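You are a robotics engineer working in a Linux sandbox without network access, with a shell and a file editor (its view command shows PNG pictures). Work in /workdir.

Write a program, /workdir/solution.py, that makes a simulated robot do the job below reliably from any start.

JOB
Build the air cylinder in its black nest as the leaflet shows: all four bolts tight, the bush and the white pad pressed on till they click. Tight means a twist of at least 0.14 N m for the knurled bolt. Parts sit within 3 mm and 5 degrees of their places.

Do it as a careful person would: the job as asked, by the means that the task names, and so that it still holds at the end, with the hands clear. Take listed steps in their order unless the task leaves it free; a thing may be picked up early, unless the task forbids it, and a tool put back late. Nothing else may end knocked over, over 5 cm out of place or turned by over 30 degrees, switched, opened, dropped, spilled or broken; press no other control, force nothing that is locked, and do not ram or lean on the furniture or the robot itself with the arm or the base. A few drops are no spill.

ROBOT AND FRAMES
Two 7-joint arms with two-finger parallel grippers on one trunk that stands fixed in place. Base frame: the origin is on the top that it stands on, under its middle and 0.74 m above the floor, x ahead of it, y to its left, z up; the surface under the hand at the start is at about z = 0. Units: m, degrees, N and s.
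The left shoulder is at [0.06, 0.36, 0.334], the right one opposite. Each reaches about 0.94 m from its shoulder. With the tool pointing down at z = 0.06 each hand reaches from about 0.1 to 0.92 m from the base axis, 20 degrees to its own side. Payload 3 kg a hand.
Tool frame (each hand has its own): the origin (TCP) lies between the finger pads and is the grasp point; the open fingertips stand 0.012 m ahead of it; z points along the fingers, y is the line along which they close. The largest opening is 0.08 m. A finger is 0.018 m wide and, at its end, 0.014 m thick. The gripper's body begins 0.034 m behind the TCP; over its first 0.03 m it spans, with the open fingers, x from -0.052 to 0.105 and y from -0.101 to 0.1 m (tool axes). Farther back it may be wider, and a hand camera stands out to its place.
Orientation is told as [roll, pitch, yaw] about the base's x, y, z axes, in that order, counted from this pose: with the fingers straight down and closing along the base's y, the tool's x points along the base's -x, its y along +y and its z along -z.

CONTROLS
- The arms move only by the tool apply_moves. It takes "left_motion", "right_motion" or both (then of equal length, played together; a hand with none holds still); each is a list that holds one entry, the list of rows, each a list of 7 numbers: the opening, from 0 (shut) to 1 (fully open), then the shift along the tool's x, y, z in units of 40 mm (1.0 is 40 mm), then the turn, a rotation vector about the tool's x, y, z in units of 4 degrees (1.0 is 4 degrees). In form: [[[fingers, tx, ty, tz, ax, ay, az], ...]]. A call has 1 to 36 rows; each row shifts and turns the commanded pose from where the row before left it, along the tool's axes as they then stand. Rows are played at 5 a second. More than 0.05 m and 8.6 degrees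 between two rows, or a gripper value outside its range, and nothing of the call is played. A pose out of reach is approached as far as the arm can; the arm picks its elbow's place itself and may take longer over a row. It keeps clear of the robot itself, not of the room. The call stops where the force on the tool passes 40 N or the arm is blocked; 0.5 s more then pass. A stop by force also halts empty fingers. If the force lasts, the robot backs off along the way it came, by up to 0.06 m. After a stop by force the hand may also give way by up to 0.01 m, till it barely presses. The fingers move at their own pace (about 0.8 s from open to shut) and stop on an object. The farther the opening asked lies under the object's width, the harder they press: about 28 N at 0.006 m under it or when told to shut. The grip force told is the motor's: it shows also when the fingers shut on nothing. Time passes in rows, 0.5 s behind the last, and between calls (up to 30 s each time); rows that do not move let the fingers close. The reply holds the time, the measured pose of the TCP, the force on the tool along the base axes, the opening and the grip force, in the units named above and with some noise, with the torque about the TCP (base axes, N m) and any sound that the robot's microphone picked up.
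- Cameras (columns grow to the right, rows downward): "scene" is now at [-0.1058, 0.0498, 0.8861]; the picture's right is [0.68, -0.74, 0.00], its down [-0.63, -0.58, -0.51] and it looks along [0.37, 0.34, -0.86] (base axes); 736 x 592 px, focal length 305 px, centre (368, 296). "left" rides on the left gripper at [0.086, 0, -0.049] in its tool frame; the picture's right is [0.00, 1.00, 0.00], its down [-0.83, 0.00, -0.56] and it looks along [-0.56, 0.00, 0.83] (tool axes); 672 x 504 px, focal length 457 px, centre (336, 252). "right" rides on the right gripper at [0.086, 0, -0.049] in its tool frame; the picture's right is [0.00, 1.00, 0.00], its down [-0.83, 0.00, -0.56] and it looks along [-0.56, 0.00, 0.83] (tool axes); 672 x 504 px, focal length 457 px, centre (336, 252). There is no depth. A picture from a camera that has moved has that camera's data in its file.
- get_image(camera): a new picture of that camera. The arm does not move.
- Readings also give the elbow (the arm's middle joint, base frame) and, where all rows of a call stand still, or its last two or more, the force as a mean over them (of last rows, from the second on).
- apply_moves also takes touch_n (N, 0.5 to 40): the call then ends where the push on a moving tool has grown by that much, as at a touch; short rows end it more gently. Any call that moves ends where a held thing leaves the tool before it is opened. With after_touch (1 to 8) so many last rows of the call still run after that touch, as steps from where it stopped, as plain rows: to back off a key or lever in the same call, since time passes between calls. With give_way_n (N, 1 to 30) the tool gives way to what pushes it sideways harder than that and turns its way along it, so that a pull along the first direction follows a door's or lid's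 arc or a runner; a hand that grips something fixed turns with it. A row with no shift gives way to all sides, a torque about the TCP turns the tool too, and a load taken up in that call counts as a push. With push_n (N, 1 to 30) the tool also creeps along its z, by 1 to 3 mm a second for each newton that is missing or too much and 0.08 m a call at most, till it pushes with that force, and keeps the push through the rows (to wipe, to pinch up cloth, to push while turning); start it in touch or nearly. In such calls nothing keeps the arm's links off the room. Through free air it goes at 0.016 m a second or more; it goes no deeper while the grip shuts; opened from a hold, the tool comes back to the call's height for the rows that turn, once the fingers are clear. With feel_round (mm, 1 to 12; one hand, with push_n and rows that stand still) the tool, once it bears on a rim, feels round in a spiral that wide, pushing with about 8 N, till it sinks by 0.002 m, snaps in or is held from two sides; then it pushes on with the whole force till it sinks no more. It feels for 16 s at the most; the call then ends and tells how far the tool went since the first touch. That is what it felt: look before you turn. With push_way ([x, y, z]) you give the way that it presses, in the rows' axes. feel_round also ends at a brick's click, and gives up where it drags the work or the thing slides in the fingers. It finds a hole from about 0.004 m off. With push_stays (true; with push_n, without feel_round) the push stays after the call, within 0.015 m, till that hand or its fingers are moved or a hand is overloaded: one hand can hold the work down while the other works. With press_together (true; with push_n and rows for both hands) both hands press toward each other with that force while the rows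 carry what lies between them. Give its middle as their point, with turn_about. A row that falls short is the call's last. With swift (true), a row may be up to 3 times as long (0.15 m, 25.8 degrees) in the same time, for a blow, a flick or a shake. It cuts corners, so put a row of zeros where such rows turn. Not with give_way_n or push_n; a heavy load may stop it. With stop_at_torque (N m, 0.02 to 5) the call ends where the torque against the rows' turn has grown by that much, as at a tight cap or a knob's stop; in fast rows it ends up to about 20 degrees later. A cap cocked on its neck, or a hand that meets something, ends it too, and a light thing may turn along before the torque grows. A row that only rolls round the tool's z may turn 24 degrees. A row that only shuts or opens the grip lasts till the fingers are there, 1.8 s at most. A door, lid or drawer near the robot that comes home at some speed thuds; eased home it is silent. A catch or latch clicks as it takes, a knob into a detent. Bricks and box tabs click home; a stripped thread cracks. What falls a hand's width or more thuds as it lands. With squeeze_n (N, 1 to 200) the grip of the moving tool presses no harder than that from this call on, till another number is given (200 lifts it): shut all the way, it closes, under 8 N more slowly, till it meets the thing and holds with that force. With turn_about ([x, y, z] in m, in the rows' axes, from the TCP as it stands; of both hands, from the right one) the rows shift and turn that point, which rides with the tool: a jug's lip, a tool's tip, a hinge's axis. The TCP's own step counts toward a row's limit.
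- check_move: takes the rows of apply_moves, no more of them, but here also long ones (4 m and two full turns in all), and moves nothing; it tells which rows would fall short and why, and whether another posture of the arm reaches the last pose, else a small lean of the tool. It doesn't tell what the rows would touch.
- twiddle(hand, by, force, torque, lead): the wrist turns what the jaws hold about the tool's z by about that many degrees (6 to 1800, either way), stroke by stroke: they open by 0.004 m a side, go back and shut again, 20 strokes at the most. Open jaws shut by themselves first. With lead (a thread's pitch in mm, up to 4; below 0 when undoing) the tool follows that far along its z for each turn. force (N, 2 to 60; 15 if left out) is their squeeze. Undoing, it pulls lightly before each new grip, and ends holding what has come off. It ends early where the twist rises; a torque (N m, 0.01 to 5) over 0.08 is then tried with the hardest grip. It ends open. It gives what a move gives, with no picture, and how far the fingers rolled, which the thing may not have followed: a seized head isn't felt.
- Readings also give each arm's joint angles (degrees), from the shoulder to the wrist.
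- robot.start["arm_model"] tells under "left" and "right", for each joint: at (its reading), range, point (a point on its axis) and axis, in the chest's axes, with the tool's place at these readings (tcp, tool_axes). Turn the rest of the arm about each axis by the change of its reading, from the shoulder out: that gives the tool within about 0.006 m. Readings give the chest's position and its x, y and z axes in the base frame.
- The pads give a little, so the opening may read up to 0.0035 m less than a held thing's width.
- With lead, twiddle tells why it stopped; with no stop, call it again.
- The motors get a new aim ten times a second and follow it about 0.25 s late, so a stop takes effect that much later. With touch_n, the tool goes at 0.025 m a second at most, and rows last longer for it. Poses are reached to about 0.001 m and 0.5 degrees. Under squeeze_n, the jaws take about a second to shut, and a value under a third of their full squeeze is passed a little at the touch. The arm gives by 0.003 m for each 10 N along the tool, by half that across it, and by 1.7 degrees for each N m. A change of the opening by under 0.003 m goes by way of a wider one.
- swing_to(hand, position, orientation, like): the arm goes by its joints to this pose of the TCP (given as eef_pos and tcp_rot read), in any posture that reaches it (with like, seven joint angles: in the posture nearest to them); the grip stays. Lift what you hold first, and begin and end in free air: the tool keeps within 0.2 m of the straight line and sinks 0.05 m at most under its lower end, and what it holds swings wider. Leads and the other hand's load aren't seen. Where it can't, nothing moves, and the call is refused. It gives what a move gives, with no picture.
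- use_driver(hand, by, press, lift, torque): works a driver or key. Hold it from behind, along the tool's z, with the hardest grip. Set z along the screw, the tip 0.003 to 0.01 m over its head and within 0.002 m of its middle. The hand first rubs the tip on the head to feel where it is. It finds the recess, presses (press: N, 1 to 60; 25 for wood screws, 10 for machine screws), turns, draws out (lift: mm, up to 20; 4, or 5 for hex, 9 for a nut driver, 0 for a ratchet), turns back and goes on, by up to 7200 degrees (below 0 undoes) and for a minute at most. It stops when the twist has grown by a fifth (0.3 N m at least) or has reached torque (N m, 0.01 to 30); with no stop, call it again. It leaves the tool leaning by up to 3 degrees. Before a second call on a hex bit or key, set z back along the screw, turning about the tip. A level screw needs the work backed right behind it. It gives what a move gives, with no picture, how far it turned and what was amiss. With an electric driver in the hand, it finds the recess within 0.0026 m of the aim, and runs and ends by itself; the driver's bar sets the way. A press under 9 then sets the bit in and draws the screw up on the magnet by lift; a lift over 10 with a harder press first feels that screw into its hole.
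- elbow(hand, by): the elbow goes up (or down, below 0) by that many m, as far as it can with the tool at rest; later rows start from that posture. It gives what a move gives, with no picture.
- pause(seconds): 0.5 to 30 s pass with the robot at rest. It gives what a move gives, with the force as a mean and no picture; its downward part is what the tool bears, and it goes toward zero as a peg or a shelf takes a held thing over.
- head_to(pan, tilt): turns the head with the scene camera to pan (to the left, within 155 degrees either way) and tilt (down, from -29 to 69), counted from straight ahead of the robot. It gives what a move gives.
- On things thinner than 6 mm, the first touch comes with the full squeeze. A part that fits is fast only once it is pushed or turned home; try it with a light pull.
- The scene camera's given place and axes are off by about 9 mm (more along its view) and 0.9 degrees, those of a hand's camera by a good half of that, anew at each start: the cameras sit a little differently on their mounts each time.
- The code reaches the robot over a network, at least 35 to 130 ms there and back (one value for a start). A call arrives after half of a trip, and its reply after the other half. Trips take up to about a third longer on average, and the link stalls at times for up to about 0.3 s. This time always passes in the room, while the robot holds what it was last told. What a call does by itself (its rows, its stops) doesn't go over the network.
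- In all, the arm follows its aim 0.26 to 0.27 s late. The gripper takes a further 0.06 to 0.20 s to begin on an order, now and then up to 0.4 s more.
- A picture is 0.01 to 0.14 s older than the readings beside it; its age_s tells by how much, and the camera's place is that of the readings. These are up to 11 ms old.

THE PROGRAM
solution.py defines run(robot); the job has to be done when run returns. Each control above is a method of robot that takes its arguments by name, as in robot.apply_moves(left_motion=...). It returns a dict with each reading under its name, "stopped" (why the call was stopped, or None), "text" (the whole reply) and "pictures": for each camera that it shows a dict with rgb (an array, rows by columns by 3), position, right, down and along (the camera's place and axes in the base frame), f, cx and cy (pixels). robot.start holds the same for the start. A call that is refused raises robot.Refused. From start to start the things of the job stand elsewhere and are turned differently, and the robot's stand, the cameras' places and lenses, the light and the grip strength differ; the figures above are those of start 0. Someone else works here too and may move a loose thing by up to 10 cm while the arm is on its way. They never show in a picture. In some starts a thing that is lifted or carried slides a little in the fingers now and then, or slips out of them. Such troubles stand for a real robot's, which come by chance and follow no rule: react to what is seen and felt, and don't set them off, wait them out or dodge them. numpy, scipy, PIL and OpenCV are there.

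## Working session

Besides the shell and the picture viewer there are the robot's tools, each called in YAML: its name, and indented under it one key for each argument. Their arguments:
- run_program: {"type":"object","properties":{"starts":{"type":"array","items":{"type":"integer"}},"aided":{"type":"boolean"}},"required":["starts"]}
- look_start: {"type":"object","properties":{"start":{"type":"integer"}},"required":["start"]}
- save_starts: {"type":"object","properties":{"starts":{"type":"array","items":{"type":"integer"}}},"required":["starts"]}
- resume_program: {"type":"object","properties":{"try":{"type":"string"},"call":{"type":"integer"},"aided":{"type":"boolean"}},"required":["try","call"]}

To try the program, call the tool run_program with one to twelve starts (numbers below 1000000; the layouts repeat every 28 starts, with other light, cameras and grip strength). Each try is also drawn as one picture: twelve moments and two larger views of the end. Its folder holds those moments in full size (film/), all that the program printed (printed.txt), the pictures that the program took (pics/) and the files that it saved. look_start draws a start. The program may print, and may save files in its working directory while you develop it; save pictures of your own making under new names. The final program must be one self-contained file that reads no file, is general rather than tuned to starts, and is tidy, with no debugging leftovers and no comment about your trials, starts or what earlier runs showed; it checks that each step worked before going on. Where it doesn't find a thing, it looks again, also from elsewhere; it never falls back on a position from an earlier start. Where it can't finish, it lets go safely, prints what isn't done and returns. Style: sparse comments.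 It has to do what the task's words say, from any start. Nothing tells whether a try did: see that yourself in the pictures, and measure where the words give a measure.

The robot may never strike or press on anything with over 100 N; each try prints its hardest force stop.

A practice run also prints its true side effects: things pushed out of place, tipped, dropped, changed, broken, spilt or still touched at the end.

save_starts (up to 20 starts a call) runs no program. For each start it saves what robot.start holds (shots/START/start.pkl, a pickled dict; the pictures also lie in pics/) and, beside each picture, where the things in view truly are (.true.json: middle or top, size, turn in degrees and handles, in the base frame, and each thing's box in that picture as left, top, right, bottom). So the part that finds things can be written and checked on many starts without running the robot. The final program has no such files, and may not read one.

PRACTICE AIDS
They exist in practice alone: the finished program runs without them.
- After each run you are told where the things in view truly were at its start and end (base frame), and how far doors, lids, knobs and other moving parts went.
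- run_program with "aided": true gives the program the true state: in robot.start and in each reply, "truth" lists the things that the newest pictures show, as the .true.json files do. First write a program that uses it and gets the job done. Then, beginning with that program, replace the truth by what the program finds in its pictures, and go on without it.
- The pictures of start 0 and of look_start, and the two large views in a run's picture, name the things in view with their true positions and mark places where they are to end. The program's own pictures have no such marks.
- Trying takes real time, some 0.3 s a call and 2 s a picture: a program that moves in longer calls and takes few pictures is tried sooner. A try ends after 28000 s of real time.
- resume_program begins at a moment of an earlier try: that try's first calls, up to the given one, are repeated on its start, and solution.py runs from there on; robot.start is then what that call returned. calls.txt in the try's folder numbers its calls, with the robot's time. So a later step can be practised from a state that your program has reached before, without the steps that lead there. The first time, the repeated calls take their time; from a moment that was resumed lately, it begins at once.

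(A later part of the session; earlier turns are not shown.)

```bash
cd /workdir && ls; wc -l src/*.py; cat dev/mk.sh; ls runs | tail -15
```

```text
__pycache__
data
dev
log.txt
pics
rec.pkl
runs
shots
solution.py
src
start0
    83 src/00_head.py
   117 src/10_kin.py
   139 src/20_room.py
   237 src/30_shapes.py
   285 src/40_view.py
   261 src/50_find.py
   356 src/60_plan.py
   184 src/70_arm.py
   704 src/80_job.py
  2366 total
#!/bin/bash
# mk.sh [until] [resume_dir step] ; mk.sh final
cd /workdir
if [ "$1" = final ]; then cat src/*.py > solution.py; else
{ cat src/*.py dev/hook.py; echo "UNTIL = ${1:-99}"; if [ -n "$2" ]; then echo "RESUME = ('$2', $3)"; else echo "RESUME = None"; fi; [ -n "$4" ] && cat $4; } > solution.py; fi
python -m pyflakes solution.py 2>/dev/null | grep -v -E "redefinition|os'"; python -m py_compile solution.py
026_start184
026_start187
026_start192
027_start171
027_start175
027_start176
027_start177
027_start178
027_start179
027_start180
027_start181
027_start182
027_start184
027_start187
027_start192
```

```bash
cd /workdir && cat src/00_head.py src/10_kin.py src/20_room.py
```

```text
"""Builds the air cylinder in its nest, in the leaflet's order.

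Lengths are in metres and angles in degrees, in the robot's base frame unless said otherwise.
"""
import itertools
from collections import Counter
from contextlib import suppress
from dataclasses import dataclass, replace
from functools import cache, cached_property, partial

import cv2
import numpy as np
from scipy import ndimage
from scipy.spatial.transform import Rotation

MM = 0.001
UP = np.array([0.0, 0.0, 1.0])
HANDS = ("left", "right")


class Trouble(Exception):
    """A step did not work."""


class Dropped(Trouble):
    """The hand has lost its part."""


class Missing(Trouble):
    """A thing cannot be found, or not be got at."""


def vec(*values):
    return np.hstack(values).astype(float)


def norm(v, axis=-1):
    return np.linalg.norm(v, axis=axis)


def unit(v):
    return v / np.maximum(norm(v)[..., None], 1e-12)


def batches(rows, size):
    return [rows[k:k + size] for k in range(0, len(rows), size)]


def wrap(angle, period=360.0):
    return (angle + period / 2) % period - period / 2


def rz(angle):
    a = np.radians(angle)
    c, s, o = np.cos(a), np.sin(a), np.zeros_like(a)
    return np.stack([c, -s, o, s, c, o, o, o, o + 1], -1).reshape(np.shape(a) + (3, 3))


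def ry(angle):
    a = np.radians(angle)
    c, s, o = np.cos(a), np.sin(a), np.zeros_like(a)
    return np.stack([c, o, s, o, o + 1, o, -s, o, c], -1).reshape(np.shape(a) + (3, 3))


def turned(rotvec):
    return Rotation.from_rotvec(rotvec, degrees=True).as_matrix()


def turn_of(R):
    return Rotation.from_matrix(R).as_rotvec(degrees=True)


def turn_onto(start, goal):
    return Rotation.align_vectors(goal, start)[0].as_matrix()


DOWN = np.diag([-1.0, 1.0, -1.0])


def tool_axes(yaw, pitch=0.0):
    return rz(yaw) @ ry(pitch) @ DOWN


# ---------------------------------------------------------------- the arms' geometry
# The left arm is the mirror image of the right one.

SIDE = {"left": vec(1, -1, 1), "right": vec(1, 1, 1)}
SENSE = {"left": vec(-1, 1, -1, 1, -1, 1, -1), "right": np.ones(7)}
SHOULDER = vec(0.06, -0.36, 0.334)
UPPER_ARM, FOREARM, WRIST = vec(0.0825, 0, 0.316), vec(-0.0825, 0, 0.384), vec(-0.088, 0, 0.207)
Q_MIN, Q_MAX = vec(-164, -99, -164, 6, -164, -33, -209), vec(164, 99, 164, 174, 164, 179, 119)
CAMERA_AT, CAMERA_AXES = vec(0.086, 0, -0.049), ry(-34.09) @ rz(90.0)
TIP = 0.012
FULL_OPENING = 0.08

# Balls that cover the links: link, centre and radius in mm.
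LINK_BALLS = np.array([
    [0, 0, 0, -300, 80], [0, -70, 0, -300, 85], [0, 0, 0, -235, 68],
    [1, 0, 0, -180, 60], [1, 0, -5, -130, 60], [1, 0, -45, -70, 58], [1, 0, -30, 0, 60], [1, 0, -75, 0, 58],
    [2, 0, 75, 0, 58], [2, 0, 30, 0, 60], [2, 0, 45, 70, 58], [2, 0, 5, 130, 60], [2, 0, 0, 190, 60],
    [3, -70, 10, -75, 57], [3, -35, 45, -35, 53], [3, 0, 20, 0, 56], [3, 0, 60, 0, 55],
    [4, 0, -20, 0, 56], [4, 0, -60, 0, 55], [4, -35, -45, 35, 53], [4, -70, -10, 75, 57], [4, -82, 0, 120, 60],
    [5, 0, 0, -220, 58], [5, 0, 40, -180, 48], [5, 0, 75, -140, 32], [5, 0, 88, -100, 32], [5, 0, 92, -60, 36],
    [5, 0, 82, 0, 51], [5, 0, 40, 0, 52],
    [6, 0, 0, 0, 52], [6, -45, 0, 0, 48], [6, -88, 0, -38, 48], [6, -88, 0, 15, 48], [6, -88, 0, 70, 48],
], float)
BALL_LINK, BALL_AT, BALL_R = LINK_BALLS[:, 0].astype(int), LINK_BALLS[:, 1:4] * MM, LINK_BALLS[:, 4] * MM

# Balls that cover the gripper's body and its camera, in the tool frame.
PALM = MM * np.array(
    [[0, y, -66, 32] for y in np.linspace(-72, 72, 7)] + [[0, y, -92, 32] for y in np.linspace(-70, 70, 5)]
    + [[0, -60, -125, 30], [-27, 0, -60, 26], [60, 0, -105, 18], [85, 0, -88, 18], [92, 0, -62, 27]])


def link_frames(hand, q):
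    """Origins and axes of links 0 to 6 and of the tool, for one posture or many."""
    t = np.moveaxis(np.asarray(q, float) * SENSE[hand], -1, 0)
    axes = [rz(0 * t[0])]
    for turn, angle in zip((rz, ry, rz, ry, rz, ry, rz), t):
        axes.append(axes[-1] @ turn(angle))
    shoulder = axes[0] @ (SHOULDER * SIDE[hand])
    elbow = shoulder + axes[3] @ UPPER_ARM
    wrist = elbow + axes[4] @ FOREARM
    origins = [shoulder] * 3 + [elbow] * 2 + [wrist] * 2 + [wrist + axes[6] @ WRIST]
    return np.stack(origins, -2), np.stack(axes, -3)


def tool_pose(hand, q):
    origins, axes = link_frames(hand, q)
    return origins[..., 7, :], axes[..., 7, :, :]


def arm_balls(hand, q):
    """Centres of the link balls followed by the palm balls."""
    origins, axes = link_frames(hand, q)
    link = np.r_[BALL_LINK, [7] * len(PALM)]
    local = np.vstack([BALL_AT, PALM[:, :3]]) * SIDE[hand]
    return origins[..., link, :] + np.einsum("...kij,kj->...ki", axes[..., link, :, :], local)


ARM_R = np.r_[BALL_R, PALM[:, 3]]


@cache
def hand_balls(hand, opening):
    """A finer cover of the gripper in the tool frame: palm, its lower face, camera and fingers."""
    face = [[x, y, -39, 5] for x in np.linspace(-20, 20, 5) for y in np.linspace(-97, 97, 19)]
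    face += [[x, y, z, 5] for x, z in ((-34, -39), (-47, -39), (-47, -58)) for y in (-15, 0, 15)]
    camera = [[x, y, -42 - 0.67 * (102 - x), 5] for x in (70, 81, 92, 102) for y in (-17, -6, 6, 17)]
    fingers = [[x, side * (opening / MM / 2 + y), z, 3]
               for side in (1, -1) for x in (-6.5, 0, 6.5)
               for z, thick in ((9, 14), (2, 16), (-6, 19), (-14, 23), (-22, 26), (-30, 27))
               for y in (3, thick - 3)]
    return np.vstack([PALM * vec(SIDE[hand], 1), MM * np.array(face + camera + fingers)])


def postures(hand, p, R, step=2.0):
    """All postures that put the tool at a pose, sampled over the last joint."""
    last = np.arange(Q_MIN[6], Q_MAX[6], step)
    t7, branch = np.tile(last * SENSE[hand][6], 2), np.repeat([1, -1], len(last))
    R6 = R @ rz(-t7)
    reach = p - R6 @ WRIST - SHOULDER * SIDE[hand]
    a, b = norm(UPPER_ARM), norm(FOREARM)
    with np.errstate(invalid="ignore"):
        t4 = np.degrees(np.arccos((norm(reach) ** 2 - a * a - b * b) / (2 * a * b))
                        + np.arctan2(UPPER_ARM[0], UPPER_ARM[2]) - np.arctan2(FOREARM[0], FOREARM[2]))
        v4, v6 = ry(-t4) @ UPPER_ARM + FOREARM, np.einsum("nji,nj->ni", R6, reach)
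        t6 = np.degrees(branch * np.arccos(v4[:, 2] / np.hypot(v6[:, 0], v6[:, 2]))
                        - np.arctan2(v6[:, 0], v6[:, 2]))
        t6 = wrap(t6 - 90) + 90
        v5 = np.einsum("nij,nj->ni", ry(t6), v6)
        t5 = wrap(np.degrees(np.arctan2(v4[:, 1], v4[:, 0]) - np.arctan2(v5[:, 1], v5[:, 0])))
    R3 = R6 @ ry(-t6) @ rz(-t5) @ ry(-t4)
    found = []
    for s in (1, -1):
        t1, t3 = np.arctan2(s * R3[:, 1, 2], s * R3[:, 0, 2]), np.arctan2(s * R3[:, 2, 1], -s * R3[:, 2, 0])
        t2 = s * np.arccos(np.clip(R3[:, 2, 2], -1, 1))
        found.append(np.stack([*np.degrees([t1, t2, t3]), t4, t5, t6, t7], 1) * SENSE[hand])
    q = np.concatenate(found)
    return q[joint_room(q) >= 0]


def joint_room(q):
    return np.minimum(q - Q_MIN, Q_MAX - q).min(-1)


def jacobian(hand, q):
    origins, axes = link_frames(hand, q)
    spin = np.stack([axes[..., k + 1, :, 2 - k % 2] for k in range(7)], -2) * SENSE[hand][:, None]
    shift = np.cross(spin, origins[..., 7:, :] - origins[..., 1:, :])
    return np.swapaxes(np.concatenate([shift, spin], -1), -1, -2)


def own_gap(balls):
    """Least gap between the parts of one arm that can meet."""
    link = np.r_[BALL_LINK, [7] * len(PALM)]
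    i, j = np.nonzero((link[:, None] <= 2) & (link >= 5) | (link[:, None] == 5) & (link == 7))
    return (norm(balls[..., i, :] - balls[..., j, :]) - ARM_R[i] - ARM_R[j]).min(-1)


# ---------------------------------------------------------------- obstacles and paths

ARM_GAP = 0.012
OWN_GAP = 0.02
WALL_TRIM = 0.05
LEAFLET_WIDTH, LEAFLET_DEPTH, LEAFLET_HEIGHT, LEAFLET_LEAN = 0.42, 0.19, 0.27, 0.575
MAST = np.array([[-0.03 - 0.09 * z, 0.02 * z, z, 0.09 if z > 0.7 else 0.06] for z in np.linspace(0, 0.95, 16)])
FIELD_FROM, FIELD_TO, VOXEL = vec(-0.1, -0.8, 0), vec(0.8, 1.0, 0.5), 0.01
PARKED = vec(0, -50, 0, 100, 0, 110, 0)


def block(xy, top, half=(0, 0), radius=0.0, yaw=0.0):
    """An upright obstacle whose outline is a rectangle grown by a radius."""
    return vec(xy[:2], yaw, half, radius, top)


ARM_FEET = [block(SHOULDER * SIDE[hand] - vec(0.04, 0, 0), 0.1, (0.045, 0.01), 0.085) for hand in HANDS]
# The robot does not let its hands into these.
FOOT_ZONES = [block(vec(0.066, -0.354, 0) * SIDE[hand], 0.155, radius=0.0955) for hand in HANDS]


def block_gaps(blocks, points):
    """Distances from points to each block, along a new last axis."""
    x, y, yaw, hx, hy, radius, top = np.reshape(blocks, (-1, 7)).T
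    dx, dy = points[..., 0, None] - x, points[..., 1, None] - y
    c, s = np.cos(np.radians(yaw)), np.sin(np.radians(yaw))
    u, v = np.abs(dx * c + dy * s) - hx, np.abs(dy * c - dx * s) - hy
    aside = np.hypot(np.maximum(u, 0), np.maximum(v, 0)) + np.minimum(np.maximum(u, v), 0) - radius
    above = points[..., 2, None] - top
    return np.hypot(np.maximum(aside, 0), np.maximum(above, 0)) + np.minimum(np.maximum(aside, above), 0)


@dataclass
class Room:
    """What an arm has to keep clear of. Clutter is a field of distances to all that has no model.
    Shunned postures are those that it has failed to reach or to work from."""
    left_wall: float
    front_wall: float
    leaflets: tuple = ()
    blocks: tuple = ()
    balls: tuple = tuple(MAST)
    clutter: np.ndarray = None
    shunned: tuple = ()

    def gap(self, centres, radii):
        x, y, z = np.moveaxis(centres, -1, 0)
        trim = WALL_TRIM * np.clip(-x / 0.05, 0, 1)
        gap = np.minimum(self.left_wall - trim - y, self.front_wall - x)
        for leaflet in self.leaflets:
            u, v, _ = np.moveaxis(leaflet.local(centres), -1, 0)
            face = (z * LEAFLET_LEAN - u - 4 * MM) / np.hypot(LEAFLET_LEAN, 1)
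            gap = np.minimum(gap, np.maximum(np.maximum(face, np.abs(v) - LEAFLET_WIDTH / 2), z - LEAFLET_HEIGHT))
        flat = centres.reshape(-1, 3)
        low, high = flat.min(0) - 0.15, flat.max(0) + 0.15
        balls = np.reshape(self.balls, (-1, 4))
        balls = balls[((balls[:, :3] + balls[:, 3:] > low) & (balls[:, :3] - balls[:, 3:] < high)).all(1)]
        if len(balls):
            square = (centres ** 2).sum(-1)[..., None] - 2 * centres @ balls[:, :3].T + (balls[:, :3] ** 2).sum(1)
            gap = np.minimum(gap, (np.sqrt(np.abs(square)) - balls[:, 3]).min(-1))
        if len(self.blocks):
            near = z - radii < np.reshape(self.blocks, (-1, 7))[:, 6].max() + 0.05
            gap[near] = np.minimum(gap[near], block_gaps(self.blocks, centres[near]).min(-1))
        if self.clutter is not None:
            cells = np.moveaxis((centres - FIELD_FROM) / VOXEL, -1, 0)
            gap = np.minimum(gap, ndimage.map_coordinates(self.clutter, cells, order=1, mode="nearest"))
        return (gap - radii).min(-1)

    def including(self, blocks):
        return replace(self, blocks=(*self.blocks, *blocks))

    def spare(self, hand, q):
        """Room that the arm's links have beyond the least allowed; negative where they lack it."""
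        balls = arm_balls(hand, q)
        moving = np.nonzero(BALL_LINK >= 2)[0]
        centres, radii = balls[..., moving, :], BALL_R[moving]
        outside = np.minimum(self.gap(centres, radii), (centres[..., 2] - radii).min(-1))
        return np.minimum(outside - ARM_GAP, own_gap(balls) - OWN_GAP)

    def dislike(self, q):
        return 8 * (np.abs(q[:, None] - np.reshape(self.shunned, (-1, 7))).max(-1) < 20).sum(-1)


def placed(balls, p, R):
    """Centres of tool-frame balls for one tool pose or many."""
    return p[..., None, :] + balls[:, :3] @ np.swapaxes(R, -1, -2)


def between(a, b, step):
    return np.linspace(a, b, int(np.abs(b - a).max() / step) + 2)


def find_path(hand, start, goal, spare, tries):
    """Postures from start to goal whose straight connections are clear: by one short detour, else by RRT-Connect."""
    ends = np.array([start, goal])
    lack = np.minimum(spare(ends), 0) - 0.001

    def clear_part(a, b):
        q = between(a, b, 2.0)
        excused = (lack * np.clip(1.5 - np.abs(q[:, None] - ends).max(-1) / 16, 0, 1)).min(1)
        bad = np.nonzero(spare(q) < excused)[0]
        return q if not len(bad) else q[:bad[0]]

    def joined(a, b):
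        q = clear_part(a, b)
        return len(q) > 0 and np.allclose(q[-1], b)

    def grow(tree, target):
        branch = min(tree, key=lambda nodes: norm(nodes[-1] - target))
        q = clear_part(branch[-1], target)
        if len(q) < 2:
            return None
        tree.append(branch + [q[-1] if np.allclose(q[-1], target) else q[len(q) * 3 // 4]])
        return tree[-1]

    if joined(start, goal):
        return [goal]
    random = np.random.default_rng()
    detours = np.linspace(start, goal, 600) + random.normal(0, random.uniform(3, 30, (600, 1)), (600, 7))
    detours = detours[(joint_room(detours) > 3) & (spare(detours) > 0)]
    lengths = norm(detours - start) + norm(detours - goal) + 200 * tool_pose(hand, detours)[0][:, 2]
    for detour in detours[np.argsort(lengths)[:80]]:
        if joined(start, detour) and joined(detour, goal):
            return [detour, goal]
    trees = [[[start]], [[goal]]]
    for k in range(tries):
        around = start + (goal - start) * random.uniform()
        target = np.clip(around + random.normal(0, 10 + 3 * np.sqrt(k), 7), Q_MIN + 3, Q_MAX - 3)
        first = grow(trees[k % 2], target)
        second = first and grow(trees[1 - k % 2], first[-1])
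        if second and np.allclose(first[-1], second[-1]):
            nodes = (first + second[-2::-1])[::-1 if k % 2 else 1]
            path, at = [], 0
            while at < len(nodes) - 1:
                at = next(j for j in range(len(nodes) - 1, at, -1) if j == at + 1 or joined(nodes[at], nodes[j]))
                path.append(nodes[at])
            return path
    return None
```

```bash
cd /workdir && cat src/30_shapes.py src/40_view.py
```

```text
# ---------------------------------------------------------------- the things' shapes

CORNERS = np.array([[1, 1], [-1, -1], [1, -1], [-1, 1]])
BOLT_HOLES = 21.5 * CORNERS


@dataclass
class Solid:
    """A rectangle grown by a radius that changes with the height; a cylinder if the rectangle is a point."""
    radii: np.ndarray
    heights: np.ndarray
    at: np.ndarray
    half: np.ndarray

    def holds(self, points, skin):
        off = np.abs(points[..., :2] - self.at) - self.half
        aside = norm(np.maximum(off, 0)) + np.minimum(off.max(-1), 0)
        z = points[..., 2]
        return ((aside < np.interp(z, self.heights, self.radii) + skin)
                & (z > self.heights[0] - skin) & (z < self.heights[-1] + skin))

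    def rims(self):
        """Points of the level edges, each followed by the edge's direction."""
        found = []
        for r, z in zip(self.radii, self.heights):
            if not self.half.any():
                for a in np.linspace(0, 2 * np.pi, 4 * int(4 + r / MM / 2), endpoint=False):
                    found.append(vec(self.at + r * vec(np.cos(a), np.sin(a)), z, -np.sin(a), np.cos(a), 0))
                continue
            for out, side in itertools.product(np.eye(2), (1, -1)):
                along = out[::-1]
                for s in np.linspace(-0.9, 0.9, int(self.half @ along / MM / 2) + 2):
                    offset = side * out * (self.half + r) + s * along * self.half
                    found.append(vec(self.at + offset, z, along, 0))
        return found

    def flanks(self, eye):
        """The same for the upright edges, or for a round solid's outlines as seen from a point."""
        found = []
        to_eye = eye[:2] - self.at
        for k in np.nonzero((np.diff(self.heights) > 3 * MM) & (np.diff(self.radii) == 0))[0]:
            r, low, high = self.radii[k], *self.heights[k:k + 2]
            if self.half.any():
                feet = [corner * (self.half + r * out) for corner in CORNERS for out in np.eye(2) if r]
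            else:
                angles = np.arctan2(to_eye[1], to_eye[0]) + vec(1, -1) * np.arccos(min(r / norm(to_eye), 1))
                feet = [r * vec(np.cos(a), np.sin(a)) for a in angles if norm(to_eye) > 1.5 * r]
            for z in np.linspace(low, high, int(np.sqrt((high - low) / MM) * 2) + 3)[1:-1]:
                found += [(*(self.at + foot), z, 0, 0, 1) for foot in feet]
        return found


def solid(*profile, at=(0, 0), half=(0, 0)):
    """From (radius, height) pairs, going up, in mm."""
    return Solid(*np.transpose(profile) * MM, vec(at) * MM, vec(half) * MM)


class Shape:
    def __init__(self, bodies, hollows=(), rims=None):
        self.bodies, self.hollows = bodies, hollows
        self.height = max(s.heights[-1] for s in bodies)
        self.radius = max(norm(np.abs(s.at) + s.half) + s.radii.max() for s in bodies)
        self.is_square = bool(bodies[0].half.any())
        self.rims = np.array(rims or [row for s in (*bodies, *hollows) for row in s.rims()])

    def holds(self, points, depth=0.03 * MM):
        inside = np.any([s.holds(points, -depth) for s in self.bodies], 0)
        for s in self.hollows:
            inside[inside] = ~s.holds(points[inside], depth)
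        return inside


SHAPES = {
    "nest": Shape([solid((0, 0), (0, 7.7), half=(47.8, 57.7)),
                   *[solid((0, 8), (0, 18), at=at, half=half) for at, half in (
                       ((34.2, 0), (2.8, 29)), ((0, 34.2), (29, 2.8)), ((0, -34.2), (29, 2.8)),
                       ((-33.4, 20), (2, 9)), ((-33.4, -20), (2, 9)))]]),
    "rear head": Shape([solid((2, 0), (2, 24), half=(27, 27)), solid((0, 7), (0, 17), at=(-36.5, 0), half=(7.5, 5))],
                       [solid((13.3, 14.2), (13.3, 17.2), (14.1, 18), (19.3, 18), (19.3, 22.5), (20.8, 24)),
                        *[solid((3.1, 4), (3.1, 21.7), (5.4, 24), at=at) for at in BOLT_HOLES]]),
    "cushion ring": Shape([solid((12.1, 0), (13.1, 1), (13.1, 9), (12.1, 10))], [solid((5, 0), (5, 10))]),
    "barrel": Shape([solid((18.4, 0), (19, 0.6), (19, 69.4), (18.4, 70))],
                    [solid((17, 0), (16, 1), (16, 69), (17, 70))]),
    "piston": Shape([solid((13.6, 0), (15.5, 1.9), (15.5, 5.5), (15.5, 8.7), (15.5, 13.5), (5, 13.6), (5, 110.6),
                           (3.6, 112))]),
    "magnet ring": Shape([solid((13.3, 0), (13.9, 0.6), (13.9, 8.7), (13.4, 9.2))],
                         [solid((6.45, 0), (5.45, 1), (5.45, 8.2), (6.45, 9.2))]),
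    "spring": Shape([solid((11, 2), (11, 38))]),
    "front head": Shape([solid((2, 0), (2, 22), half=(27, 27))],
                        [solid((20.8, 0), (19.3, 1.5), (19.3, 6), (9.2, 6), (8.2, 7), (8.2, 21), (9.2, 22)),
                         *[solid((3.3, 0), (3.3, 20.9), (4.45, 22), at=at) for at in BOLT_HOLES]]),
    "bush": Shape([solid((6.8, 0), (8, 1.2), (8, 12.8), (12, 12.8), (12, 20.8), (11.6, 21.2))],
                  [solid((5.35, 0), (5.35, 20.8), (5.75, 21.2))]),
    "bolt": Shape([solid((2.2, 0), (2.9, 0.8), (2.9, 22), (2.9, 94), (5.75, 94), (5.75, 107), (8.85, 107.2),
                         (8.85, 121.1), (8, 122))]),
    "wiper ring": Shape([solid((8.95, 0), (9.9, 1), (9.9, 8), (8.95, 9))],
                        [solid((6.2, 0), (5.2, 1), (5.2, 8), (6.2, 9))]),
    "pad": Shape([solid((10.4, 0), (11, 0.6), (11, 18.5), (8.5, 21))], [solid((6.2, 0), (5.2, 1), (5.2, 12))]),
    "bolt block": Shape([solid((0, 0), (0, 55), half=(85, 18))]),
    "leaflet": Shape([solid((0, 0), (0, 4), at=(4, 0), half=(4, LEAFLET_WIDTH / MM / 2))]),
    "pads": Shape([solid((0, 0), (0, 1))], rims=[
        *[vec(MM * vec(9, y, z), 0, 0, 1) for y in (-54.35, -49.4, 49.4, 54.35) for z in np.linspace(2, 7.5, 8)],
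        *[vec(MM * vec(9, side * y, 9.75), 0, 1, 0) for side in (1, -1) for y in np.linspace(44, 52, 8)]]),
}
REVERSIBLE = ("cushion ring", "barrel", "magnet ring", "spring", "wiper ring")
LYING_TILT = dict.fromkeys(SHAPES, 90.0) | {"piston": 96.0, "bush": 71.0, "bolt": 86.8}


@dataclass(eq=False)
class Thing:
    """A shape at a place: the middle of its foot, and its axes."""
    kind: str
    at: np.ndarray
    axes: np.ndarray

    @property
    def shape(self):
        return SHAPES[self.kind]

    @property
    def axis(self):
        return self.axes[:, 2]

    @property
    def middle(self):
        return self.at + self.axis * self.shape.height / 2

    @property
    def top(self):
        return self.at + self.axis * self.shape.height

    @property
    def yaw(self):
        return np.degrees(np.arctan2(-self.axes[0, 1], self.axes[1, 1]))

    @property
    def tilt(self):
        return round(np.degrees(np.arctan2(norm(self.axis[:2]), self.axis[2])), 3)

    @property
    def rims(self):
        return self.at + self.shape.rims[:, :3] @ self.axes.T

    @property
    def floor(self):
        return self.rims[:, 2].min() if self.tilt else self.at[2]

    @property
    def is_fallen(self):
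        return self.tilt > 8

    @property
    def is_low(self):
        return self.shape.height < 0.03

    @property
    def symmetry(self):
        """The least turn about the vertical that leaves it as it is; 0 if any does."""
        if abs(self.axis[2]) < 0.99:
            return 180 if self.kind in REVERSIBLE and abs(self.tilt - 90) < 1 else 360
        return {"front head": 90}.get(self.kind, 360 * self.shape.is_square)

    @property
    def size(self):
        return np.hypot(self.shape.radius, self.shape.height / 2)

    def local(self, points):
        return (points - self.at) @ self.axes

    def shifted(self, shift):
        return replace(self, at=self.at + shift)

    def moved(self, twist):
        """Shifted, and turned about its middle by a rotation vector."""
        turn = turned(twist[3:])
        return Thing(self.kind, self.middle + twist[:3] + turn @ (self.at - self.middle), turn @ self.axes)

    def blocks(self):
        if self.is_fallen:
            low, high = np.percentile(self.rims @ rz(self.yaw), (0, 100), axis=0)
            return [block(rz(self.yaw) @ (low + high) / 2, high[2], (high - low)[:2] / 2, 0, self.yaw)]
        return [block(self.at + self.axes @ vec(s.at, z), self.at[2] + z, s.half, r, self.yaw)
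                for s in self.shape.bodies for k, (r, z) in enumerate(zip(s.radii, s.heights))
                if (s.radii[k + 1:] < r).all()]

    def balls(self):
        """Balls that cover it."""
        body = self.shape.bodies[0]
        if self.shape.is_square:
            points, radii = self.shape.rims[::3, :3], 5 * MM
        else:
            heights = np.linspace(0, self.shape.height, int(self.shape.height / 0.012) + 2)
            rings = np.interp(heights, body.heights, body.radii)[:, None, None] * rz(np.arange(0, 360, 45))[:, 0]
            points, radii = (rings + heights[:, None, None] * UP).reshape(-1, 3), 2 * MM
        return np.c_[self.at + points @ self.axes.T, np.full(len(points), radii)]

    def clashes(self, others):
        return any(self.shape.holds(self.local(other.rims), 3.5 * MM).any() for other in others)

    def carried(self, at, axes):
        """From a tool's frame into the base frame."""
        return Thing(self.kind, at + axes @ self.at, axes @ self.axes)

    def in_tool(self, at, axes):
        return Thing(self.kind, (self.at - at) @ axes, axes.T @ self.axes)

    def edges(self, eye):
        rows = np.vstack([self.shape.rims, *[row for s in self.shape.bodies for row in s.flanks(self.local(eye))]])
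        return self.at + rows[:, :3] @ self.axes.T, rows[:, 3:] @ self.axes.T

    def hides(self, points, eye):
        ray, to_middle = unit(eye - points), self.middle - points
        nearest = (to_middle * ray).sum(-1)
        chord = np.sqrt(np.maximum(self.size ** 2 - (to_middle ** 2).sum(-1) + nearest ** 2, 0))
        first, last = np.maximum(nearest - chord, 0), nearest + chord
        hit = last > first
        if not hit.any():
            return hit
        along = first[hit, None] + (last - first)[hit, None] * np.linspace(0.02, 1, 48) ** 1.6
        hit[hit] = self.shape.holds(self.local(points[hit, None] + along[..., None] * ray[hit, None])).any(-1)
        return hit


def blocks_of(things):
    return [block for thing in things for block in thing.blocks()]


def standing(kind, xy, yaw=0.0, z=0.0):
    return Thing(kind, vec(xy[:2], z), rz(yaw))


def resting(kind, xy, yaw, tilt, floor=0.0):
    """Tipped over toward that yaw, with its middle over a place."""
    thing = Thing(kind, np.zeros(3), rz(yaw) @ ry(tilt))
    return replace(thing, at=vec(xy[:2] - thing.middle[:2], floor - thing.floor))


# ---------------------------------------------------------------- pictures

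LENS_DOUBT = vec(4 * MM, 4 * MM, 7 * MM, 0.4, 0.4, 0.4)
FINGER = MM * np.array([[x, y, z] for x in (-11, 11) for y, z in ((-2, 13), (15, 13), (-2, -22), (29, -22))])
WOOD_TINT = vec(0.25, -0.44, 4.5)
COLOURS = {
    "wood": [((-0.1, 0.11), (-0.24, 0.17), (-1.3, 0.8)), ((0, 0.18), (-0.42, 0), (-1.4, -0.35))],
    "blue": ((-3, -0.55), (0.6, 3), (-3, 3)),
    "yellow": ((-0.15, 0.12), (-3, -0.55), (-1, 3)),
    "green": ((-3, -0.3), (-3, -0.04), (-1.6, 3)),
    "copper": ((0.05, 0.45), (-0.8, -0.2), (-1.6, 3)),
    "red": ((0.45, 3), (-0.1, 1), (-3, 3)),
    "light": ((-0.36, -0.13), (0.2, 0.6), (-0.45, 3)),
    "dark": ((-0.36, -0.09), (0.18, 0.65), (-4, -0.3)),
}


def grid(xs, ys, step, z=0.0):
    x, y = np.meshgrid(np.arange(*xs, step), np.arange(*ys, step), indexing="ij")
    return np.stack([x, y, np.full_like(x, z)], -1)


class View:
    """A hand camera's picture. Its lens, shared by all that camera's views, holds the mount's error:
    a shift and a turn in the camera's axes."""

    def __init__(self, picture, lens, opening, balls):
        self.rgb = np.ascontiguousarray(picture["rgb"])
        self.tones = np.sqrt(np.float32(self.rgb) + 10)
        self.given_at = vec(picture["position"])
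        self.given_axes = turned(turn_of(np.transpose([picture[k] for k in ("right", "down", "along")])))
        self.f, self.centre = picture["f"], vec(picture["cx"], picture["cy"]) - 0.5
        self.lens, self.opening, self.balls = lens, opening, balls
        self.tool = self.given_axes @ CAMERA_AXES.T
        self.tcp = self.given_at - self.tool @ CAMERA_AT

    @property
    def eye(self):
        return self.given_at + self.given_axes @ self.lens[:3]

    @property
    def axes(self):
        return self.given_axes @ turned(self.lens[3:])

    def project(self, points):
        seen = (points - self.eye) @ self.axes
        return seen[..., :2] / np.maximum(seen[..., 2:], MM) * self.f + self.centre

    def rays(self, pixels):
        axes = self.axes
        return unit((pixels - self.centre) / self.f @ axes[:, :2].T + axes[:, 2])

    def sample(self, image, pixels, smooth=cv2.INTER_LINEAR):
        rows = np.float32(pixels).reshape(len(pixels), -1, 2)
        return cv2.remap(image, rows, None, smooth).reshape(pixels.shape[:-1] + image.shape[2:])

    def open_pixels(self, fingers=False):
        """Where the robot is not in the picture's way."""
        mask = np.zeros(self.rgb.shape[:2], np.uint8)
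        mask[2:-2, 2:-2] = 1
        for side in () if fingers else (1, -1):
            corners = self.tcp + (FINGER + vec(0, self.opening / 2, 0)) * vec(1, side, 1) @ self.tool.T
            cv2.fillConvexPoly(mask, cv2.convexHull(np.int32(self.project(corners).round())), 0)
        eye, axes = self.eye, self.axes
        around = np.linspace(0, 2 * np.pi, 16)[:, None]
        for ball in self.balls[(self.balls[:, :3] - eye) @ axes[:, 2] > self.balls[:, 3]]:
            u = unit(np.cross(ball[:3] - eye, axes[:, 0]))
            v = unit(np.cross(ball[:3] - eye, u))
            outline = self.project(ball[:3] + ball[3] * (u * np.cos(around) + v * np.sin(around)))
            cv2.fillConvexPoly(mask, np.int32(np.clip(outline, -3e4, 3e4)), 0)
        return mask

    def shows(self, points):
        return self.sample(self.open_pixels(), self.project(points), cv2.INTER_NEAREST) > 0

    @cached_property
    def tints(self):
        """Logarithms of red over green, blue over green and green, counted from the table's wood."""
        spots = grid((0.1, 0.42), (-0.55, 0.55), 0.005).reshape(-1, 3)
        logs = np.log(cv2.GaussianBlur(np.float32(self.rgb), (0, 0), 0.7) + 8)
        tints = logs[..., [0, 2, 1]] - logs[..., 1:2] * np.float32([1, 1, 0])
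        seen = self.sample(tints, self.project(spots))[self.shows(spots)]
        seen = np.vstack([seen, tints[::40, ::40].reshape(-1, 3)])
        return tints - np.float32(np.median([WOOD_TINT, *seen[norm((seen - WOOD_TINT)[:, :2]) < 0.2]], 0))

    def colour(self, name):
        """How well each pixel has that colour, from 0 to 1."""
        shares = []
        for low, high in np.float32(COLOURS[name]).reshape(-1, 3, 2).swapaxes(1, 2):
            inside = np.minimum(self.tints - low, high - self.tints) / np.float32([0.05, 0.1, 0.3])
            shares.append(np.minimum(np.minimum(inside[..., 0], inside[..., 1]), inside[..., 2]))
        return np.clip(np.max(shares, 0) + 0.5, 0, 1)

    @cached_property
    def coils(self):
        """The spring as a filled outline."""
        green = self.colour("green")
        count, labels = cv2.connectedComponents(cv2.dilate(np.uint8(green > 0.5), np.ones((5, 5))))
        filled = np.zeros(self.rgb.shape, np.float32)
        for k in range(1, count):
            cv2.fillConvexPoly(filled, cv2.convexHull(np.argwhere((labels == k) & (green > 0.5))[:, ::-1]), (3, 3, 3))
        return cv2.GaussianBlur(filled, (0, 0), 1)

    @cached_property
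    def features(self):
        grey = np.uint8(255 * (cv2.cvtColor(self.rgb, cv2.COLOR_RGB2GRAY) / 255) ** 0.7)
        mask = cv2.erode(self.open_pixels(), np.ones((15, 15)))
        points, looks = cv2.SIFT_create(1200, enable_precise_upscale=True).detectAndCompute(grey, mask)
        return np.array([point.pt for point in points]), looks


# ---------------------------------------------------------------- fitting shapes to edges

PROBE = 0.5


class Edges:
    """The visible edge points of a thing in a view, with the picture's contrast across each of them."""

    def __init__(self, thing, view, others=(), reach=0.0):
        eye = view.eye
        points, directions = thing.edges(eye)
        mask = view.open_pixels(fingers=thing.kind == "pads")
        keep = view.sample(mask, view.project(points), cv2.INTER_NEAREST) > 0
        for other in {thing, *others}:
            keep[keep] = ~other.hides(points[keep], eye)
        self.thing, self.view, self.points = thing, view, points[keep]
        self.pixels = view.project(self.points)
        along = unit(view.project(self.points + 0.1 * MM * directions[keep]) - self.pixels)
        self.across = along[:, ::-1] * (1, -1)
        self.count = int(reach * view.f / norm(thing.middle - eye) / PROBE) + 8
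        self.contrast = np.zeros((len(self.points), 2 * self.count + 1))
        if len(self.points):
            steps = np.arange(-self.count, self.count + 1)[:, None] * PROBE
            line = self.pixels[:, None] + steps * self.across[:, None]
            image = view.coils if thing.kind == "spring" else view.tones
            colour = np.mean([view.sample(image, line + k * along[:, None]) for k in (-1.2, 0, 1.2)], 0)
            slope = norm(ndimage.gaussian_filter1d(colour, 0.6 / PROBE, axis=1, order=1)) / PROBE
            shown = ndimage.minimum_filter1d(view.sample(mask, line, cv2.INTER_NEAREST), 5, axis=1)
            self.contrast = shown * slope / (slope + 1.0)

    def slopes(self, twists):
        """How far each point goes across its edge, in pixels, under each twist of the thing."""
        arms = self.points - self.thing.middle
        shifts = twists[:, None, :3] + np.cross(np.radians(twists[:, None, 3:]), arms)
        return ((self.view.project(self.points + 0.01 * shifts) - self.pixels) * self.across).sum(-1).T / 0.01

    def support(self, offsets):
        """Summed contrast for each column of offsets."""
        index = np.clip(np.round(offsets / PROBE).astype(int) + self.count, 0, 2 * self.count)
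        return np.take_along_axis(self.contrast, index, 1).sum(0)

    def nearest(self, offsets, width):
        """The offset of the edge that the picture shows near each given one, and its weight."""
        left, here, right = self.contrast[:, :-2], self.contrast[:, 1:-1], self.contrast[:, 2:]
        bend = np.minimum(left - 2 * here + right, -1e-9)
        places = (np.arange(1 - self.count, self.count) + (left - right) / bend / 2) * PROBE
        weight = (here > left) * (here >= right) * here ** 2 / (1 + ((places - offsets[:, None]) / width) ** 2) ** 2
        best = np.arange(len(weight)), weight.argmax(1)
        return places[best], weight[best]


def twists(shifts=(), turns=()):
    return np.array([vec(shift, 0, 0, 0) for shift in shifts] + [vec(0, 0, 0, turn) for turn in turns])


def level(shift, turn=0.0):
    """The ways in which a standing thing may be off."""
    return twists(shift * np.eye(3)[:2], [turn * UP] * bool(turn))


def fit(thing, views, doubts, others=(), searched=3):
    """The thing where its edges match the pictures best, and their mean contrast there.

    Doubts are twists that span how far it may be off; the first few are searched through."""
    spans = norm(doubts[:, :3]) + np.radians(norm(doubts[:, 3:])) * thing.size
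    seen = [Edges(thing, view, others, norm(spans)) for view in views]
    seen = [edges for edges in seen if len(edges.points) > 8]
    if not seen:
        return thing, 0.0
    slopes = [edges.slopes(doubts) for edges in seen]
    pixels = np.percentile(np.abs(np.vstack(slopes)), 90, axis=0)[:searched]
    counts = np.ceil(pixels / max(0.7, (np.prod(2 * pixels + 1) / 15000) ** (1 / len(pixels)))).astype(int)
    axes = [np.linspace(-1, 1, 2 * n + 1) for n in counts] + [[0.0]] * (len(doubts) - len(counts))
    trials = np.reshape(np.meshgrid(*axes), (len(doubts), -1)).T
    support = [sum(edges.support(J @ some.T) for edges, J in zip(seen, slopes)) for some in batches(trials, 1000)]
    x = trials[np.hstack(support).argmax()]
    for _ in range(2):
        guess = thing.moved(x @ doubts)
        seen = [Edges(guess, edges.view, others, 0) for edges in seen]
        slopes = [edges.slopes(doubts) for edges in seen]
        J, step = np.vstack(slopes), np.zeros(len(x))
        for width in (2.0, 1.5, 1.2, 1.0, 1.0):
            found, weight = np.hstack([edges.nearest(part @ step, width) for edges, part in zip(seen, slopes)])
            step = np.linalg.solve(J.T * weight @ J + np.eye(len(x)), J.T * weight @ found - x)
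        x = x + step
    return thing.moved(x @ doubts), float(np.sqrt(weight).sum() / max(len(weight), 1))


def swivelled(bolt, view):
    """A held bolt, turned between the pads to where its bright thread shows."""
    across = view.tool[:, 1]
    face = 2.9 * unit(np.cross(np.cross(bolt.axis, view.eye - bolt.at), bolt.axis))
    points = bolt.at - view.tcp + MM * (face + grid((-9, 32), (-4, 4.1), 1.0)[..., :2] @ [bolt.axis, across])
    turns = turned(np.outer(np.arange(-15, 15, 0.25), across))
    light = view.sample(view.tones, view.project(view.tcp + points @ turns[:, None]))[..., 2].max(-1)
    merit = light[:, 10:-10].mean(1) - np.maximum(light[:, :9].mean(1), light[:, -9:].mean(1))
    return bolt.shifted(-view.tcp).carried(view.tcp, turns[merit.argmax()].T)


def fit_held(held, view, others):
    """A held part as a view shows it. It counts as having slid only if that matches clearly better."""
    def match(guess, shift, turn, handicap):
        doubts = twists([shift * x, shift * z, 0.4 * MM * y], [turn * y, lean * x, 0.4 * z])[[0, 3, 1, 4, 2, 5]]
        doubts[:, :3] += np.cross(np.radians(doubts[:, 3:]), guess.middle - view.tcp)
        seen, contrast = fit(guess, [view], doubts, others, searched=4)
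        merits[seen] = contrast - handicap * (2 if held.kind == "spring" else 1)

    (x, y, z), merits = view.tool.T, {}
    slack, lean = {"bolt": (1.3, 2.6), "piston": (0.4, 1.2)}.get(held.kind, (0.4, 0.4))
    for freedom in (slack * MM, lean, 0), (4 * MM, 5, 0.08), (9 * MM, 16, 0.14):
        match(held, *freedom)
    if held.kind == "bolt":
        match(swivelled(max(merits, key=merits.get), view), slack * MM, lean, -0.02)
    return max(merits, key=merits.get)


# ---------------------------------------------------------------- calibrating the hand cameras

PAD_DOUBT = MM * np.array([[5], [6], [1.5]])


def pads_in(view):
    """The open fingers' tips and the light stripes beside their pads."""
    return Thing("pads", view.tcp, view.tool)


def matched_pixels(a, b):
    if min(len(a.features[0]), len(b.features[0])) < 2:
        return np.zeros((2, 0, 2))
    pairs = [(m.queryIdx, m.trainIdx) for m, second in cv2.BFMatcher().knnMatch(a.features[1], b.features[1], k=2)
             if m.distance < 0.75 * second.distance]
    i, j = np.reshape(pairs, (-1, 2)).astype(int).T
    return np.array([a.features[0][i], b.features[0][j]])


def ray_misses(a, b, pixels):
    base, first, second = unit(b.eye - a.eye), a.rays(pixels[0]), b.rays(pixels[1])
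    across = np.cross(base, first), np.cross(base, second)
    return (across[0] * second).sum(1) / np.hypot(norm(across[0]), norm(across[1])) * a.f


def adjust(lenses, pairs, scales, marks=()):
    """One round of robust least squares on the lenses."""
    found = [edges.nearest(np.zeros(len(edges.points)), 2.0)[0] for edges in marks]

    def errors(x):
        for lens, values in zip(lenses, x.reshape(-1, 6)):
            lens[:] = values * LENS_DOUBT
        return np.hstack([ray_misses(*pair) for pair in pairs] + [
            ((edges.view.project(edges.points) - edges.pixels) * edges.across).sum(1) - offsets
            for edges, offsets in zip(marks, found)])

    x = (np.array(lenses) / LENS_DOUBT).ravel()
    error, step = errors(x), np.zeros(len(x))
    J = np.transpose([errors(x + change / 100) - error for change in np.eye(len(x))]) * 100
    for scale in np.repeat(scales, 6):
        weight = 8 * scale ** 2 / (scale ** 2 + (error + J @ step) ** 2) ** 2
        step = -np.linalg.solve(J.T * weight @ J + np.eye(len(x)), J.T * weight @ error + x)
    errors(x + step)


def calibrate(views, lenses):
    """Sets the lenses so that rays to shared features meet and the pads show where they are."""
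    pairs = [(a, b, matched_pixels(a, b)) for a, b in itertools.combinations(views, 2) if norm(a.eye - b.eye) > 0.02]
    adjust(lenses, pairs, (12, 6, 3, 1.5))
    adjust(lenses, pairs, (2, 1))
    for lens in lenses:
        lens[:3] += np.median([
            (view.tcp - fit(pads_in(view), [view], twists(PAD_DOUBT * view.given_axes.T))[0].at) @ view.given_axes
            for view in views if view.lens is lens], 0)
    for _ in range(2):
        adjust(lenses, pairs, (2, 1), [Edges(pads_in(view), view) for view in views])
```

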